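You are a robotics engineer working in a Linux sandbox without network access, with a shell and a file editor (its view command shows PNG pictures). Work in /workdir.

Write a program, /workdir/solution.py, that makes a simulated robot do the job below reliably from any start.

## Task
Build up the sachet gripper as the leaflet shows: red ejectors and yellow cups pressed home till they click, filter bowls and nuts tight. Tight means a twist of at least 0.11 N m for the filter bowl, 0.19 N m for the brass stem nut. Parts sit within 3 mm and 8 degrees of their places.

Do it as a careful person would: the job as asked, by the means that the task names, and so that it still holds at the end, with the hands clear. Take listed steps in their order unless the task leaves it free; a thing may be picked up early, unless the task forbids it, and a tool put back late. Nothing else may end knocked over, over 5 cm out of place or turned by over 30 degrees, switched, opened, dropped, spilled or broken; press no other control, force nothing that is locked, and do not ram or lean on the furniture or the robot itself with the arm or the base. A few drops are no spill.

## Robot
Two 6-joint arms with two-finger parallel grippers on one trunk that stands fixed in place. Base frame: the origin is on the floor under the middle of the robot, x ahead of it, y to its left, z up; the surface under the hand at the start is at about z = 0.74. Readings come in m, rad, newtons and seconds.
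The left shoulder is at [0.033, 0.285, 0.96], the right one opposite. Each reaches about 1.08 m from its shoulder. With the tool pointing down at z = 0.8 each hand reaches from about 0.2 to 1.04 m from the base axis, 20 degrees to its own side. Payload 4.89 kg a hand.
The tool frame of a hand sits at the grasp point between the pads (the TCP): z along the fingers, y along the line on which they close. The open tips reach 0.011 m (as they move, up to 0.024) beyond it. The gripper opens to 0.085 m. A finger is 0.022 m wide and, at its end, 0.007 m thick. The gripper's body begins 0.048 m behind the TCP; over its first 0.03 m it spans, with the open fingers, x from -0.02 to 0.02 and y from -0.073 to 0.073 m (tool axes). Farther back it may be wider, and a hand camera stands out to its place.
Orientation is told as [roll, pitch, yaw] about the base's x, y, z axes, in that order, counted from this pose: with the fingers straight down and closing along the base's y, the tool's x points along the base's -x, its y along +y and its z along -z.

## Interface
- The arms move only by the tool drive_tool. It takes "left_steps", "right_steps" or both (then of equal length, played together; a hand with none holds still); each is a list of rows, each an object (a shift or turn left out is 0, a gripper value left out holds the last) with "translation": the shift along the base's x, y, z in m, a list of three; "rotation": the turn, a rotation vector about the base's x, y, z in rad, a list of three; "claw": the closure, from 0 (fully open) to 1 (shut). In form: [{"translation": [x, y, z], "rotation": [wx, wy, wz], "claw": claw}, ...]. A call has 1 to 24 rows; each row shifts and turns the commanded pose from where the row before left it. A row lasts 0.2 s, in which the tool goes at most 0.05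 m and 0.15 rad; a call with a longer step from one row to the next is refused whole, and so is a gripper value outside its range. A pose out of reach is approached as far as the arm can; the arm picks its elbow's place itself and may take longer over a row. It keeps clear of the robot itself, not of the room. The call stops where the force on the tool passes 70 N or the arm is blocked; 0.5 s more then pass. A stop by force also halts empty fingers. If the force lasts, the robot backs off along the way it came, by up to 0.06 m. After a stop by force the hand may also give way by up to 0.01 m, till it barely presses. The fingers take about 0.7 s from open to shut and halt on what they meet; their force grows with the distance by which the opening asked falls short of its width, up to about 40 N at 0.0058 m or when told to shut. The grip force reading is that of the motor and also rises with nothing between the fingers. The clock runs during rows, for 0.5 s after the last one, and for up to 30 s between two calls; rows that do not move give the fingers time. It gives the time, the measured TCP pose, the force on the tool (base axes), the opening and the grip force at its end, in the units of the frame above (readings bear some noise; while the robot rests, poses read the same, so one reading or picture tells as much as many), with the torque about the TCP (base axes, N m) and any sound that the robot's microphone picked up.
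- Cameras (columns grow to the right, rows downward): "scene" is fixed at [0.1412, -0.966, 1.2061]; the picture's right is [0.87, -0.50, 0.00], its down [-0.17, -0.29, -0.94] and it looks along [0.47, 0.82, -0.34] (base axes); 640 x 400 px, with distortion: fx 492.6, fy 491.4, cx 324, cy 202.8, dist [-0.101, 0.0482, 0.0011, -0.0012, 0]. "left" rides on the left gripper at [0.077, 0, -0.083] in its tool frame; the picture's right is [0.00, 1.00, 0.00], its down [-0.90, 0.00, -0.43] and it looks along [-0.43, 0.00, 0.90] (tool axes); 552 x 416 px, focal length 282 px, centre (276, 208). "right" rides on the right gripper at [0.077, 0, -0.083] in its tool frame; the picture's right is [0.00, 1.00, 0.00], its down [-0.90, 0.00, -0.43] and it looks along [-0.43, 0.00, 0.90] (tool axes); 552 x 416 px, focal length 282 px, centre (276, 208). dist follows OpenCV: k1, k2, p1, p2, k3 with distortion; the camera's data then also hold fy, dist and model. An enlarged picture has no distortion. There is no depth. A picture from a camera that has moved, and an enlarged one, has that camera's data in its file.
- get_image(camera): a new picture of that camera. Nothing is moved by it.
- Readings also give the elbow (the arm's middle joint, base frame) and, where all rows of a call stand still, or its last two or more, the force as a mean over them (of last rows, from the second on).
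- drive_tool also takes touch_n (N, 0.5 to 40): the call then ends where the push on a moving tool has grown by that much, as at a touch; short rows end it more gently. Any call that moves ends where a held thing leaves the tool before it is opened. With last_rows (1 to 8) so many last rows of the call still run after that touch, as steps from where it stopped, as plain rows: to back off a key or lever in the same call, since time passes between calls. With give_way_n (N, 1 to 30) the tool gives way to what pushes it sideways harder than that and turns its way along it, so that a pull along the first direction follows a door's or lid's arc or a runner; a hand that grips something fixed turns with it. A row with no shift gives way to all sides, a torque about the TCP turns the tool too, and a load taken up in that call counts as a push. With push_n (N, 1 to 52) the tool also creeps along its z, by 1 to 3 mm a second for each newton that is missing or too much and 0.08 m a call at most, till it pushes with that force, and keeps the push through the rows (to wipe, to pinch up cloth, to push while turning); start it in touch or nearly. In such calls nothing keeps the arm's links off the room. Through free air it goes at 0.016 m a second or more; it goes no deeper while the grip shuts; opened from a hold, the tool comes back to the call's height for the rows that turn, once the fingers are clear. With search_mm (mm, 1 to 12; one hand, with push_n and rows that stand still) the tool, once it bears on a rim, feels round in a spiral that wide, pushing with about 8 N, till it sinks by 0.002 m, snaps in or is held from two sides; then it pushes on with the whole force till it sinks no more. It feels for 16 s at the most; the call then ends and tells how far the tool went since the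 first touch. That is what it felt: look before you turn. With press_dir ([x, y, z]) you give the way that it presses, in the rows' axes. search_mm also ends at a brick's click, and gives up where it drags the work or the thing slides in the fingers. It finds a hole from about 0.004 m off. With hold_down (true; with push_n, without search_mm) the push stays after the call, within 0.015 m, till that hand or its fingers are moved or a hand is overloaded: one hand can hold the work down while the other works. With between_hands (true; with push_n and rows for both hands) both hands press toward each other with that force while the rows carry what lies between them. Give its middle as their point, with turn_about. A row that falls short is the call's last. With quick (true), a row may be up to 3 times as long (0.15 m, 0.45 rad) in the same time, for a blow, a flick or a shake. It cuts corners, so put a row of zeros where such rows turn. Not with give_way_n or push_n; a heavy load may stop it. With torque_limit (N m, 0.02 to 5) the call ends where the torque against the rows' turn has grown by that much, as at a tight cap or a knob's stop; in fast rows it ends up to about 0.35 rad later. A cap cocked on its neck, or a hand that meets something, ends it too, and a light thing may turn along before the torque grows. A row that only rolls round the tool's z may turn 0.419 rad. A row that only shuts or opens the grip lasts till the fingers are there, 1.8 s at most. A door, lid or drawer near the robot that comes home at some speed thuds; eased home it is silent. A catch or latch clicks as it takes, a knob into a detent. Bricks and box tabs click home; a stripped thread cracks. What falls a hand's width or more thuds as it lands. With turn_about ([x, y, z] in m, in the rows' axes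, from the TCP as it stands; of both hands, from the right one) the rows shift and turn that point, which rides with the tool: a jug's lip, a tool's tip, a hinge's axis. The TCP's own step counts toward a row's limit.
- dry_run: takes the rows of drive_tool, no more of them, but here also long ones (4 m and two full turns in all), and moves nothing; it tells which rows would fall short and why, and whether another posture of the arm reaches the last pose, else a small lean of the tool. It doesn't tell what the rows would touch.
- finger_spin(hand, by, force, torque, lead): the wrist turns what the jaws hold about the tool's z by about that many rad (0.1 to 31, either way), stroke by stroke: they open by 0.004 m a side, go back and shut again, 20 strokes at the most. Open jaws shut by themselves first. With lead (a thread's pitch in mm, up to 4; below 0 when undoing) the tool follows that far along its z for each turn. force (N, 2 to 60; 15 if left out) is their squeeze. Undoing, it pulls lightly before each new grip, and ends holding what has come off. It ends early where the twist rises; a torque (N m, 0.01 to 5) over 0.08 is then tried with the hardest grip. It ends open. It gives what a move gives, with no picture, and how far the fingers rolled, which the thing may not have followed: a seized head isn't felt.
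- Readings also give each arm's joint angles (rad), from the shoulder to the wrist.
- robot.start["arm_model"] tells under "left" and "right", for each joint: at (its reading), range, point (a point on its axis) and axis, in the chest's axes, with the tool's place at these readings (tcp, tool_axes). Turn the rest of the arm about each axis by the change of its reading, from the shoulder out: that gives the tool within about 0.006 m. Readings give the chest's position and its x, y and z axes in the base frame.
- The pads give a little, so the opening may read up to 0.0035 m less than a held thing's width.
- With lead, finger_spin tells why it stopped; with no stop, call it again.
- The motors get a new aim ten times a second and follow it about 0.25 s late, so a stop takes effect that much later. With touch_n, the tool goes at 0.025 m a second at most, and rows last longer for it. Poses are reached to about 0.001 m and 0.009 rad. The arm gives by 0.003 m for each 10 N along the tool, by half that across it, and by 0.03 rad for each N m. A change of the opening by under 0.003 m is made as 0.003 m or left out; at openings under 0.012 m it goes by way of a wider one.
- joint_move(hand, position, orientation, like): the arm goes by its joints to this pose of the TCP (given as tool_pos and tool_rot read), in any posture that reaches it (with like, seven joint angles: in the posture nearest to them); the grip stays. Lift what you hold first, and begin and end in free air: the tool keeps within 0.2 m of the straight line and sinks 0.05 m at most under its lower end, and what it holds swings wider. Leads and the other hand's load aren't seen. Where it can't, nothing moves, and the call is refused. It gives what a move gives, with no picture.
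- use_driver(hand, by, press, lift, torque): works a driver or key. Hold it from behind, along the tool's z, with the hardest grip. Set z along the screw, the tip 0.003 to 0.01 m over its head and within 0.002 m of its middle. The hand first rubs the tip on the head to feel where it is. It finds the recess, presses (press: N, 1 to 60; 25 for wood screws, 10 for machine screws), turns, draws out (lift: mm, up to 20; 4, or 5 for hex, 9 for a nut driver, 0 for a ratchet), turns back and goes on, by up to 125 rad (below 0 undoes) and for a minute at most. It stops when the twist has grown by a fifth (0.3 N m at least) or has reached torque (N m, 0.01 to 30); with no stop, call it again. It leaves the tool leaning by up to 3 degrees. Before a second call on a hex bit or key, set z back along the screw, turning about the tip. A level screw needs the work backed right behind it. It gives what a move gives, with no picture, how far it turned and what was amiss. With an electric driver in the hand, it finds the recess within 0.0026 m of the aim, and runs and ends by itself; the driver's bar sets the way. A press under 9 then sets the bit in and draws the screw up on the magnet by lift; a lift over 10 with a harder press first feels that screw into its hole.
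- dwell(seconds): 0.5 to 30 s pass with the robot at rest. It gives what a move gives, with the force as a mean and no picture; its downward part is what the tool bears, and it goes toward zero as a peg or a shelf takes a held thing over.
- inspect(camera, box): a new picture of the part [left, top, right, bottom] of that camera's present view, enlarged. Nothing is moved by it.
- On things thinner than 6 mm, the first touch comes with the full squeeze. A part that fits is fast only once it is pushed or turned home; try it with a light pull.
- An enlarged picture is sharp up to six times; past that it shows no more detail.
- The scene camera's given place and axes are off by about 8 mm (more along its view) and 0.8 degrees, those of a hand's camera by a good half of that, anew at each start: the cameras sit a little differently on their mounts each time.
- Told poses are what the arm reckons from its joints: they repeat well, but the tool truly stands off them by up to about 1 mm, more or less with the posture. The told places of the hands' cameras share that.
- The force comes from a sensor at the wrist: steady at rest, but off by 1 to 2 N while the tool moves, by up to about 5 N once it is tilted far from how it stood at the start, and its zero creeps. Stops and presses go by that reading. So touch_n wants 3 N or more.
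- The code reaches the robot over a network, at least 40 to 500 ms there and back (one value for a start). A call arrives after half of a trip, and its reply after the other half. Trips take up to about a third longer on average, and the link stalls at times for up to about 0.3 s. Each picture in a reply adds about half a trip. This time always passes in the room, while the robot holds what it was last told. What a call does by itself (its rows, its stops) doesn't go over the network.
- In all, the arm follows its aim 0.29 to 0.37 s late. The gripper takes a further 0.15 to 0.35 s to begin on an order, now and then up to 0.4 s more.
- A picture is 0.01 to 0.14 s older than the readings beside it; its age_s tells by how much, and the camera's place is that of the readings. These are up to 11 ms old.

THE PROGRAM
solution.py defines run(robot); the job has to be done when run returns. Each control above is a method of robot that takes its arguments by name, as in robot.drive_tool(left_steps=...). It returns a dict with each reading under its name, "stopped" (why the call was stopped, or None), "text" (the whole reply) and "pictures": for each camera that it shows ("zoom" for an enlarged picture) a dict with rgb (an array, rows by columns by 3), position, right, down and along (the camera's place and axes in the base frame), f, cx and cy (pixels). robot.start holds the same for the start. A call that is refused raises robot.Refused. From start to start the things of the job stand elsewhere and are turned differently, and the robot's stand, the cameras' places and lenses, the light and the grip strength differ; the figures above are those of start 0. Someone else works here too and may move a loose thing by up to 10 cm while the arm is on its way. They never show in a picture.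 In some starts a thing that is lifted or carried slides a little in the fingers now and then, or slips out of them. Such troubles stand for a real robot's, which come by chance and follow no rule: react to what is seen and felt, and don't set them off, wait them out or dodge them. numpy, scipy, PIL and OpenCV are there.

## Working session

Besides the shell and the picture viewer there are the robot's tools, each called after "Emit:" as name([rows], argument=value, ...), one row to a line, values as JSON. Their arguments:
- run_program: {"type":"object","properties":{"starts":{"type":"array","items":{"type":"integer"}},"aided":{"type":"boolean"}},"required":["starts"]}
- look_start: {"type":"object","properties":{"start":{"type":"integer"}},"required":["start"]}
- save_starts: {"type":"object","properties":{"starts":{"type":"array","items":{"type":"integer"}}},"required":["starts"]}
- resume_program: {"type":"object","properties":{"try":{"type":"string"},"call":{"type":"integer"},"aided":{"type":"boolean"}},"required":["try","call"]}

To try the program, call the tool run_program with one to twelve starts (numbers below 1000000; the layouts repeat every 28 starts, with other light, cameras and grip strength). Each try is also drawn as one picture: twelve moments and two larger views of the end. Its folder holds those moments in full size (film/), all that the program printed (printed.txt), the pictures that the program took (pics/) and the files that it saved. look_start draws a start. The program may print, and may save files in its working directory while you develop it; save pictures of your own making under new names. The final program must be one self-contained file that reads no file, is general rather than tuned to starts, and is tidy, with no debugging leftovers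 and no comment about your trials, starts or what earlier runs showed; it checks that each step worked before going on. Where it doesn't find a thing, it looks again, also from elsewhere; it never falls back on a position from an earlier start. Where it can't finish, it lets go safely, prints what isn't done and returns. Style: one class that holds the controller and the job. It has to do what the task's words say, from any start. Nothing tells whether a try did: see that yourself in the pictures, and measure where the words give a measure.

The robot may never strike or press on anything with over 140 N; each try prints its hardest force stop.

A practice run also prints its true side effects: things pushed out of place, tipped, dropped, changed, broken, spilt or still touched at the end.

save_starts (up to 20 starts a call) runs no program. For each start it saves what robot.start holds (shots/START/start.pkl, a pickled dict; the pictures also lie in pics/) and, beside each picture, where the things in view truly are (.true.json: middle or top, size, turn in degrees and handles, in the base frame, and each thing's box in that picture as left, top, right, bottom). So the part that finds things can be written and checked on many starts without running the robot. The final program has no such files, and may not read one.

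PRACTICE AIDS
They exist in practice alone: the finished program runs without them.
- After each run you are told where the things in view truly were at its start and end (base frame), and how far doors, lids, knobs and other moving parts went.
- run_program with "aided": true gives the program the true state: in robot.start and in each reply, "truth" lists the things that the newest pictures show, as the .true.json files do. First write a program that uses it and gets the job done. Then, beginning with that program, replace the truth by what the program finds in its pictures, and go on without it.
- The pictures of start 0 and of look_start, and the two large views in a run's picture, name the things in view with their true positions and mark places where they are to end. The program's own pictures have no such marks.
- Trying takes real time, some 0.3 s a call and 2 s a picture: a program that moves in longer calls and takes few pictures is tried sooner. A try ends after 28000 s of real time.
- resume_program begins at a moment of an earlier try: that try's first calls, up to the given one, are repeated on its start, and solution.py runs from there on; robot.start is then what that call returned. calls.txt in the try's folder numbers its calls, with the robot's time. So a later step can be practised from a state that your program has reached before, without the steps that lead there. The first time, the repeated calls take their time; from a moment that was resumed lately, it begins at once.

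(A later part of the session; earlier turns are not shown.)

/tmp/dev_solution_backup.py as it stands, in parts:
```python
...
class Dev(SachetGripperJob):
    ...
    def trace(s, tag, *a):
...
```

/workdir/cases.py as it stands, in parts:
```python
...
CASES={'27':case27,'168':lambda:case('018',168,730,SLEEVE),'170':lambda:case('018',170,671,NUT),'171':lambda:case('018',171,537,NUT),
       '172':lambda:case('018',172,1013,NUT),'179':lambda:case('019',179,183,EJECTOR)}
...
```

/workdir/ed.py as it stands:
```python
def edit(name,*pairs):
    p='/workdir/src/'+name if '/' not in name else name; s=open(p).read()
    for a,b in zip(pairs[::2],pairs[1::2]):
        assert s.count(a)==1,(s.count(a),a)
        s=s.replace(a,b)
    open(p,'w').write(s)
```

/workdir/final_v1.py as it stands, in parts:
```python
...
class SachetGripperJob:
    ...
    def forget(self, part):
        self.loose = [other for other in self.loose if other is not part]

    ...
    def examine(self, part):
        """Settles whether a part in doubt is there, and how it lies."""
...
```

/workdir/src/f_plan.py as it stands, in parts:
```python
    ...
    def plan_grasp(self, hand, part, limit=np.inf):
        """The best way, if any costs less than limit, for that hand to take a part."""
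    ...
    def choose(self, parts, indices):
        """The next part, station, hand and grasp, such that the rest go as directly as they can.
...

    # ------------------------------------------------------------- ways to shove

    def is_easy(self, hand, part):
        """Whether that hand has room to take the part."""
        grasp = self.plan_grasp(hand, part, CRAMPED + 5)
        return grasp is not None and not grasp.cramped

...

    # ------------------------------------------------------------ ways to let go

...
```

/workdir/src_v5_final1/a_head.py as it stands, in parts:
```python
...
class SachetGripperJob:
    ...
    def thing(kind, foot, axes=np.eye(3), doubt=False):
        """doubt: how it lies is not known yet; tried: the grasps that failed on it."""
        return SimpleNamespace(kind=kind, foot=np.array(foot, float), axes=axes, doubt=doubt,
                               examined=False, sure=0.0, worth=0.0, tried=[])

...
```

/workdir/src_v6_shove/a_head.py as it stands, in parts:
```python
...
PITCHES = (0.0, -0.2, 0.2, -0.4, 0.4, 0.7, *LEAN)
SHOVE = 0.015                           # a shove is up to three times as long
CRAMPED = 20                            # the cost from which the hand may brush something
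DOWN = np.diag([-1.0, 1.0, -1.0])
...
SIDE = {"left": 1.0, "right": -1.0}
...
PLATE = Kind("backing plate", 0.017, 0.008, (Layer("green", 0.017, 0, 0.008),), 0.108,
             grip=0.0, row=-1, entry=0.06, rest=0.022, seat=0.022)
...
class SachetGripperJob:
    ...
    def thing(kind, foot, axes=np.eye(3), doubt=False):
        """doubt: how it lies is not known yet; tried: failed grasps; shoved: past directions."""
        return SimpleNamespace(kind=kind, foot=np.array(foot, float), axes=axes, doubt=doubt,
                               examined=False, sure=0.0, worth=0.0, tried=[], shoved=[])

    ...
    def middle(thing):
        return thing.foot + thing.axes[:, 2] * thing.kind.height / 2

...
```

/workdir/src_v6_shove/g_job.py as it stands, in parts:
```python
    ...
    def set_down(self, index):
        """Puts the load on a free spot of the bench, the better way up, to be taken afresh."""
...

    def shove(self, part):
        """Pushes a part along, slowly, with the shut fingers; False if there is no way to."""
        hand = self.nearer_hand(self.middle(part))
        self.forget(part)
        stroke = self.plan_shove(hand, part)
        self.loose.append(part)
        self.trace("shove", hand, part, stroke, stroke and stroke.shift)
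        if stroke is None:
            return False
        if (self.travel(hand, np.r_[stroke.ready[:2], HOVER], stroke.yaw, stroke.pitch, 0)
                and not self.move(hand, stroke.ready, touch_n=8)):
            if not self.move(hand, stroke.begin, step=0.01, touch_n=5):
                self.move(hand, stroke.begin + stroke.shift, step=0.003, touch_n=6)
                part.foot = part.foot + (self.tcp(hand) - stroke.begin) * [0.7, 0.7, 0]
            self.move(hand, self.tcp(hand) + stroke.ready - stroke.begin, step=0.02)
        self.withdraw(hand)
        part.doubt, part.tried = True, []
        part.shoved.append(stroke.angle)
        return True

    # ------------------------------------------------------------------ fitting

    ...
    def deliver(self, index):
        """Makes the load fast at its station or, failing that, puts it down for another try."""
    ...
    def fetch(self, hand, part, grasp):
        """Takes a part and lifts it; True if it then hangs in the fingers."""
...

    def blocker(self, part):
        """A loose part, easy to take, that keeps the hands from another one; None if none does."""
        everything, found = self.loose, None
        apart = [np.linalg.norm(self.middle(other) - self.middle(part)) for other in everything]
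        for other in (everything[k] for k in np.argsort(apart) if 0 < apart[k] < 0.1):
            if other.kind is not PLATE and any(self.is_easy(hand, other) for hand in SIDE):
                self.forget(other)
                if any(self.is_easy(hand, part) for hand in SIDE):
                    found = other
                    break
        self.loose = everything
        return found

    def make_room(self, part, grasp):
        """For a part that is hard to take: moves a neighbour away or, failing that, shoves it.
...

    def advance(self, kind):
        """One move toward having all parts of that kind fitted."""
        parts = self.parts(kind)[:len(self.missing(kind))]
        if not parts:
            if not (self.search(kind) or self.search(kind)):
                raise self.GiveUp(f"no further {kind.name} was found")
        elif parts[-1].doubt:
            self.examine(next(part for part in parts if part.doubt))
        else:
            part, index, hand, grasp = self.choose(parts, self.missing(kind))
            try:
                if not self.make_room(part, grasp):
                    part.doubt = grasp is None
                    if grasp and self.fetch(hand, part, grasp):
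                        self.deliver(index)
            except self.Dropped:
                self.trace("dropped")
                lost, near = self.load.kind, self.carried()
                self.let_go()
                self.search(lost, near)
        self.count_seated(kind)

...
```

View /workdir/runs/031_start172/film.png

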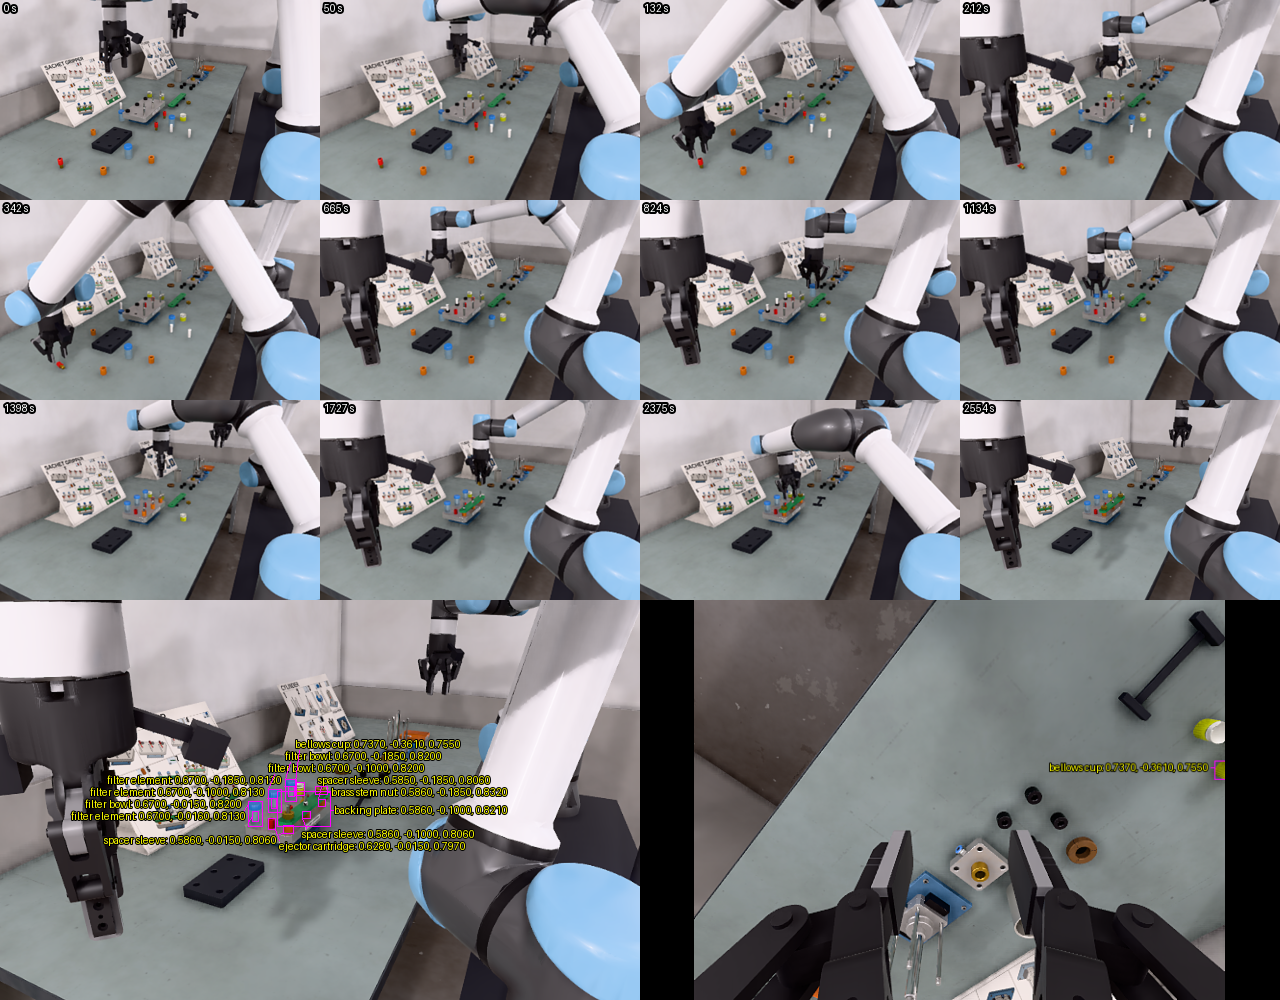

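```bash
cd /workdir && awk -F'[][ ]' '($2>=67 && $2<=73)||($2>=96 && $2<=102)||($2>=82 && $2<=88)' runs/031_start172/log.txt | cut -c1-260; echo; awk -F'[][ ]' '($2>=22 && $2<=28)' runs/029_start168/log.txt | cut -c1-260; ls runs/031_start172/pics | head -30; cat seq.py
```

```text
[67 2016s] locate stem nut 0.7423 0.7713 -0.9844
[67 2016s] examined {kind=stem nut foot=[ 0.6031 -0.1613  0.808 ] doubt=False sure=1.0} [ 0.9    -0.4359  0.    ]
[67 2016s] blocker True None
[67 2016s] shove right {kind=stem nut foot=[ 0.6031 -0.1613  0.808 ] doubt=False sure=1.0} {cost=12.3 yaw=0.0 pitch=0.0} [ 0.     0.018 -0.   ]
[68 2016s]   . r n=17  p=[0.6183, -0.1882, 0.916] r=[-0.005, -0.004, -0.002] F=[-1.4, -0.6, 0.1] Mz=-0.01 g=0.0/28.7 
[69 2031s]   . r n=2 {'touch_n': 8} p=[0.6194, -0.1895, 0.8604] r=[0.003, 0.002, -0.002] F=[-0.9, -0.4, 0.5] Mz=0.0 g=0.0/28.9 
[70 2034s]   . r n=3 {'touch_n': 5} p=[0.6195, -0.1895, 0.8399] r=[0.003, 0.002, -0.002] F=[-1.6, -0.4, 0.5] Mz=0.02 g=0.0/29.0 
[71 2036s]   . r n=7 {'touch_n': 6} p=[0.62, -0.1731, 0.8409] r=[-0.003, -0.002, -0.002] F=[-0.7, -0.4, 0.1] Mz=-0.01 g=0.0/28.7 stopped in row 7 (right hand): the force on the tool changed by as much as was asked; the commanded pose now lies on the row's line
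[72 2038s]   . r n=2  p=[0.619, -0.1735, 0.8601] r=[-0.003, -0.002, -0.002] F=[-1.3, 0.0, -0.3] Mz=-0.01 g=0.0/29.3 
[73 2039s]   . r n=2  p=[0.6193, -0.1733, 0.9151] r=[0.003, 0.002, -0.002] F=[-1.1, -0.4, 0.3] Mz=-0.02 g=0.0/28.7 
[82 2060s] grasp right {kind=stem nut foot=[ 0.6024 -0.1551  0.808 ] doubt=False sure=1.0} {cost=36.51 yaw=2.6853 pitch=-0.58 lean=0.99 gap=0.031}
[83 2060s]   . r n=1  p=[0.6415, -0.1743, 0.9153] r=[0.002, -0.002, 2.686] F=[-1.3, -0.3, 0.0] Mz=-0.01 g=0.0311/0.1 
[84 2063s]   . r n=5  p=[0.6405, -0.1733, 0.9152] r=[-0.003, -0.571, 2.686] F=[-0.4, 0.3, 1.3] Mz=-0.03 g=0.0311/0.0 
[85 2065s]   . r n=2 {'touch_n': 8} p=[0.6409, -0.1739, 0.8532] r=[0.0, -0.588, 2.684] F=[-0.2, -0.2, 1.1] Mz=-0.04 g=0.0311/0.0 
[87 2068s]   . r n=4 {'touch_n': 6} p=[0.6332, -0.1706, 0.8406] r=[0.0, -0.588, 2.682] F=[-0.8, 0.1, 1.9] Mz=-0.05 g=0.0311/0.0 stopped in row 3 (right hand): the force on the tool changed by as much as was asked; the commanded pose now lies on the row's line,
[88 2070s]   . r n=2  p=[0.634, -0.1707, 0.9151] r=[-0.002, -0.572, 2.684] F=[0.0, 0.4, 0.9] Mz=-0.01 g=0.0311/0.1 
[96 2084s] locate stem nut 0.7948 0.8119 -0.9926
[96 2084s] examined {kind=stem nut foot=[ 0.6029 -0.1551  0.808 ] doubt=False sure=1.0} [ 0.8896 -0.4567  0.    ]
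[96 2084s] blocker True None
[96 2084s] shove right {kind=stem nut foot=[ 0.6029 -0.1551  0.808 ] doubt=False sure=1.0} {cost=16.3 yaw=-0.0 pitch=0.0} [ 0.     0.033 -0.   ]
[97 2084s]   . r n=14  p=[0.6184, -0.1823, 0.9156] r=[0.005, 0.003, -0.004] F=[-0.8, -0.1, 0.0] Mz=-0.01 g=0.0/26.6 
[98 2102s]   . r n=2 {'touch_n': 8} p=[0.6189, -0.1831, 0.8601] r=[-0.003, 0.002, -0.005] F=[-0.9, -0.4, 0.2] Mz=0.0 g=0.0/26.4 
[99 2105s]   . r n=2 {'touch_n': 5} p=[0.6194, -0.1828, 0.8401] r=[-0.003, 0.0, -0.005] F=[-1.0, 0.0, 0.5] Mz=-0.01 g=0.0/26.7 
[100 2106s]   . r n=11 {'touch_n': 6} p=[0.6191, -0.1686, 0.8408] r=[-0.003, 0.002, -0.005] F=[-1.1, -0.1, 0.6] Mz=0.0 g=0.0/26.0 stopped in row 7 (right hand): the force on the tool changed by as much as was asked; the commanded pose now lies on the row's lin
[101 2108s]   . r n=1  p=[0.6189, -0.1687, 0.8604] r=[0.007, -0.004, -0.006] F=[-1.4, -0.4, -0.2] Mz=0.01 g=0.0/27.0 
[102 2109s]   . r n=2  p=[0.6191, -0.1687, 0.9149] r=[-0.002, 0.0, -0.005] F=[-0.9, 0.2, -0.4] Mz=-0.02 g=0.0/26.5 

[22 1463s] locate spacer sleeve 2.1764 0.9882 -0.9116
[22 1463s] examined {kind=spacer sleeve foot=[ 0.5997 -0.1476  0.805 ] doubt=False sure=1.0} [0.8335 0.5525 0.    ]
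[22 1463s] blocker True None
[22 1463s] shove right {kind=spacer sleeve foot=[ 0.5997 -0.1476  0.805 ] doubt=False sure=1.0} {cost=5.992 yaw=0.0 pitch=0.2} [ 0.     0.018 -0.   ]
[23 1463s]   . r n=14  p=[0.613, -0.1689, 0.9144] r=[0.0, 0.194, 0.007] F=[0.3, 1.3, -0.2] Mz=0.01 g=0.0/31.0 
[24 1476s]   . r n=2 {'touch_n': 8} p=[0.6135, -0.1678, 0.8533] r=[-0.002, 0.204, 0.004] F=[-0.1, 0.8, -0.2] Mz=0.0 g=0.0/31.1 
[25 1479s]   . r n=3 {'touch_n': 5} p=[0.6089, -0.1679, 0.8294] r=[-0.002, 0.204, 0.004] F=[0.6, 1.0, 0.1] Mz=0.0 g=0.0/31.2 
[26 1481s]   . r n=6 {'touch_n': 6} p=[0.6084, -0.1556, 0.8295] r=[0.005, 0.197, 0.005] F=[-0.1, 0.8, -0.4] Mz=-0.01 g=0.0/30.6 stopped in row 6 (right hand): the force on the tool changed by as much as was asked; the commanded pose now lies on the row's line,
[27 1483s]   . r n=2  p=[0.6135, -0.1557, 0.8539] r=[-0.002, 0.203, 0.003] F=[0.0, 1.1, -0.6] Mz=-0.02 g=0.0/31.1 
[28 1484s]   . r n=2  p=[0.6135, -0.1557, 0.915] r=[0.0, 0.197, 0.004] F=[-0.7, 1.2, -0.9] Mz=-0.02 g=0.0/30.8 
1001_zoom.json
1001_zoom.png
1003_zoom.json
1003_zoom.png
1005_right.json
1005_right.png
1009_zoom.json
1009_zoom.png
1015_zoom.json
1015_zoom.png
1017_zoom.json
1017_zoom.png
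1019_zoom.json
1019_zoom.png
1028_zoom.json
1028_zoom.png
1030_zoom.json
1030_zoom.png
1032_zoom.json
1032_zoom.png
1034_right.json
1034_right.png
1039_zoom.json
1039_zoom.png
1045_zoom.json
1045_zoom.png
1047_zoom.json
1047_zoom.png
1049_zoom.json
1049_zoom.png
"""Montage of a try's pictures between two calls."""
import sys,glob
from PIL import Image, ImageDraw
d,a,b=sys.argv[1],int(sys.argv[2]),int(sys.argv[3])
calls=[l.split() for l in open(d+'/calls.txt')]
shots=[i for i,c in enumerate(calls) if c[3][0]!='d']
files=sorted(glob.glob(d+'/pics/*.png'),key=lambda f:int(f.split('/')[-1].split('_')[0]))
files=[f for f in files if not f.split('/')[-1].startswith('000')]
sel=[(i+1,f) for i,f in zip(shots,files) if a<=i+1<=b][:30]
n=5; w,h=345,260
W=Image.new('RGB',(n*w,((len(sel)+n-1)//n)*h))
for k,(i,f) in enumerate(sel):
    im=Image.open(f).convert('RGB').resize((w,h))
    ImageDraw.Draw(im).text((3,3),f'call {i} t={calls[i-1][1]} {f.split("/")[-1]}',fill='red')
    W.paste(im,((k%n)*w,(k//n)*h))
W.save('/tmp/seq.png'); print(len(sel))
```

```bash
cd /workdir && rm -rf src_v6_shove && cp -r src src_v6_shove && python3 - <<'E'
from ed import edit
import re
edit('a_head.py',
'''SHOVE = 0.015                           # a shove is up to three times as long
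''','',
'''"""doubt: how it lies is not known yet; tried: failed grasps; shoved: past directions."""''',
'''"""doubt: how it lies is not known yet; tried: the grasps that failed on it."""''',
'''tried=[], shoved=[])''','''tried=[])''')
s=open('src/f_plan.py').read()
a=s.index('    # ------------------------------------------------------------- ways to shove')
b=s.index('    # ------------------------------------------------------------ ways to let go')
s=s[:a]+'''    def is_easy(self, part):
        """Whether a hand has room to take the part."""
        grasps = (self.plan_grasp(hand, part, CRAMPED + 5) for hand in SIDE)
        return any(grasp and not grasp.cramped for grasp in grasps)

    def blocker(self, part):
        """A loose part, easy to take, that keeps the hands from another one; None if none does."""
        everything, found = self.loose, None
        apart = [np.linalg.norm(self.middle(other) - self.middle(part)) for other in everything]
        for other in (everything[k] for k in np.argsort(apart) if 0 < apart[k] < 0.1):
            if other.kind is not PLATE and self.is_easy(other):
                self.forget(other)
                if self.is_easy(part):
                    found = other
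                    break
        self.loose = everything
        return found

'''+s[b:]
open('src/f_plan.py','w').write(s)
s=open('src/g_job.py').read()
a=s.index('    def shove(self, part):'); b=s.index('    # ------------------------------------------------------------------ fitting')
s=s[:a]+s[b:]
a=s.index('    def blocker(self, part):'); b=s.index('    def advance(self, kind):')
s=s[:a]+'''    def move_aside(self, part):
        """Puts a part that is in the way on a free spot, once it is known how it lies."""
        if part.doubt:
            self.examine(part)
        else:
            _, index, hand, grasp = self.choose([part], [0])
            if self.fetch(hand, part, grasp):
                self.set_down(index)

'''+s[b:]
open('src/g_job.py','w').write(s)
edit('g_job.py',
'''            try:
                if not self.make_room(part, grasp):
                    part.doubt = grasp is None
                    if grasp and self.fetch(hand, part, grasp):
                        self.deliver(index)
''','''            other = self.blocker(part) if grasp is None or grasp.cramped else None
            self.trace("blocker", other is not None, other)
            try:
                if other is not None:
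                    self.move_aside(other)
                elif grasp is None:
                    part.doubt = True
                elif self.fetch(hand, part, grasp):
                    self.deliver(index)
''')
E
grep -n "def forget" -A4 src/*.py; python3 fin.py /tmp/cand.py; diff final_v1.py /tmp/cand.py
```

```text
src/e_parts.py:143:    def forget(self, part):
src/e_parts.py-144-        self.loose = [other for other in self.loose if other is not part]
src/e_parts.py-145-
src/e_parts.py-146-    def find_leaflet(self, views):
src/e_parts.py-147-        """Finds the line on which the leaflet stands behind the block."""
1693 lines
39a40
> CRAMPED = 20                            # the cost from which the hand may brush something
1132d1132
<         spine = np.arange(wide[-1].low, wide[0].high, 0.0005) - kind.height / 2
1134,1136c1134,1140
<             spine, tilt = np.arange(-1, 1, 0.05) * kind.layers[-1].radius, 0
<         across, along = np.outer([-np.sin(tilt - pitch), -np.cos(tilt - pitch)], spine)
<         for offset in across.mean() + np.arange(-6, 7) * 0.004:
---
>             across = along = np.zeros(1)
>             offsets, caps = np.arange(-10, 11) * 0.002, (0.008, 0.001, -0.001, -0.003)
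>         else:
>             spine = np.arange(wide[-1].low, wide[0].high, 0.0005) - kind.height / 2
>             across, along = np.outer([-np.sin(tilt - pitch), -np.cos(tilt - pitch)], spine)
>             offsets, caps = np.arange(-6, 7) * 0.004, (0.008, 0.001)
>         for offset in across.mean() + offsets:
1139,1141c1143,1150
<             for depth in {min(deepest, along.mean() + cap) for cap in (0.008, 0.001)}:
<                 contact = 0.0005 * np.sum((np.abs(across - offset) < PAD - 0.001)
<                                           & (along < depth - 0.001))
---
>             for depth in {min(deepest, along.mean() + cap) for cap in caps}:
>                 if tilt is None:    # the pads need some of the ends, or else some of the axis
>                     short = np.array([abs(offset) - PAD, -depth])
>                     contact = kind.layers[-1].radius - max(
>                         short.max(), np.hypot(*short) if short.min() > 0 else -1)
>                 else:
>                     contact = 0.0005 * np.sum((np.abs(across - offset) < PAD - 0.001)
>                                               & (along < depth - 0.001))
1175c1184,1185
<                     cost = handicap + extra + self.crowding(obstacles, tips, axes, gap, wrist)
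---
>                     crowding = self.crowding(obstacles, tips, axes, gap, wrist)
>                     cost = handicap + extra + crowding
1179c1189
<                             offset=tcp - part.foot, ready=ready)
---
>                             offset=tcp - part.foot, ready=ready, cramped=crowding > CRAMPED)
1208a1219,1236
>     def is_easy(self, part):
>         """Whether a hand has room to take the part."""
>         grasps = (self.plan_grasp(hand, part, CRAMPED + 5) for hand in SIDE)
>         return any(grasp and not grasp.cramped for grasp in grasps)
> 
>     def blocker(self, part):
>         """A loose part, easy to take, that keeps the hands from another one; None if none does."""
>         everything, found = self.loose, None
>         apart = [np.linalg.norm(self.middle(other) - self.middle(part)) for other in everything]
>         for other in (everything[k] for k in np.argsort(apart) if 0 < apart[k] < 0.1):
>             if other.kind is not PLATE and self.is_easy(other):
>                 self.forget(other)
>                 if self.is_easy(part):
>                     found = other
>                     break
>         self.loose = everything
>         return found
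> 
1592a1621,1638
>     def fetch(self, hand, part, grasp):
>         """Takes a part and lifts it; True if it then hangs in the fingers."""
>         if not self.pick(hand, part, grasp):
>             return False
>         if self.lift():
>             return True
>         self.finish_stuck(part)
>         return False
> 
>     def move_aside(self, part):
>         """Puts a part that is in the way on a free spot, once it is known how it lies."""
>         if part.doubt:
>             self.examine(part)
>         else:
>             _, index, hand, grasp = self.choose([part], [0])
>             if self.fetch(hand, part, grasp):
>                 self.set_down(index)
> 
1602a1649
>             other = self.blocker(part) if grasp is None or grasp.cramped else None
1604c1651,1653
<                 if grasp is None:
---
>                 if other is not None:
>                     self.move_aside(other)
>                 elif grasp is None:
1606,1610c1655,1656
<                 elif self.pick(hand, part, grasp):
<                     if self.lift():
<                         self.deliver(index)
<                     else:
<                         self.finish_stuck(part)
---
>                 elif self.fetch(hand, part, grasp):
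>                     self.deliver(index)
1612c1658
<                 near = self.carried()
---
>                 lost, near = self.load.kind, self.carried()
1614c1660
<                 self.search(kind, near)
---
>                 self.search(lost, near)
1637c1683
<                     if fruitless > 24:
---
>                     if fruitless > 36:
```

```bash
cd /workdir && python3 - <<'E'
from ed import edit
edit('f_plan.py',
'''        for other in (everything[k] for k in np.argsort(apart) if 0 < apart[k] < 0.1):
            if other.kind is not PLATE and self.is_easy(other):
                self.forget(other)
                if self.is_easy(part):
                    found = other
                    break
''','''        near = [everything[k] for k in np.argsort(apart) if 0 < apart[k] < 0.1]
        for other in [other for other in near if other.kind is not PLATE and self.is_easy(other)]:
            self.forget(other)
            if self.is_easy(part):
                found = other
                break
''')
E
cat > t31.py <<'E'
from cases import *
for name in ('27','170','168'):
    j,p=CASES[name](); t=time.time(); n=len(j.loose)
    part,index,hand,g=j.choose([p],[0])
    o=j.blocker(p) if g is None or g.cramped else None
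    print(name,hand,g and (round(g.cost,1),g.cramped),o and (o.kind.name,o.foot),n==len(j.loose),f'{time.time()-t:.1f}s')
    if o is not None: print('   ',j.choose([o],[0])[2:])
E
head -20 off.py; python3 t31.py; python3 fin.py; cp solution.py final_v2.py; grep -n "open(\|truth\|trace\|pickle" solution.py
```

```text
"""offline helpers"""
import pickle,numpy as np,cv2,glob,json,types,time
np.set_printoptions(precision=4,suppress=True,linewidth=170)
src=''.join(open(f).read() for f in sorted(glob.glob('/workdir/src/*.py')))
exec(compile(src,'sol','exec'))
class Job(SachetGripperJob):
    def trace(s,*a):
        s.log.append(a)
def job(start):
    j=Job(types.SimpleNamespace(start=start)); j.log=[]; return j
def shot(s): return pickle.load(open(f'/workdir/shots/{s}/start.pkl','rb'))
NAMES={'ejector cartridge':EJECTOR,'filter element':FILTER,'filter bowl':BOWL,'spacer sleeve':SLEEVE,'backing plate':PLATE,'brass stem nut':NUT,'bellows cup':CUP}
27 right (np.float64(36.2), np.True_) ('cup', array([ 0.533, -0.298,  0.74 ])) True 3.5s
    ('right', namespace(cost=np.float64(1.2023587114323666), yaw=np.float64(-0.17453292519943336), pitch=0.0, lean=None, width=0.028, gap=0.046, offset=array([0.    , 0.    , 0.0279]), ready=array([ 0.533 , -0.298 ,  0.8059]), cramped=np.False_))
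170 right (np.float64(36.6), np.True_) None True 2.8s
168 right (np.float64(34.4), np.True_) None True 1.5s
1693 lines
```

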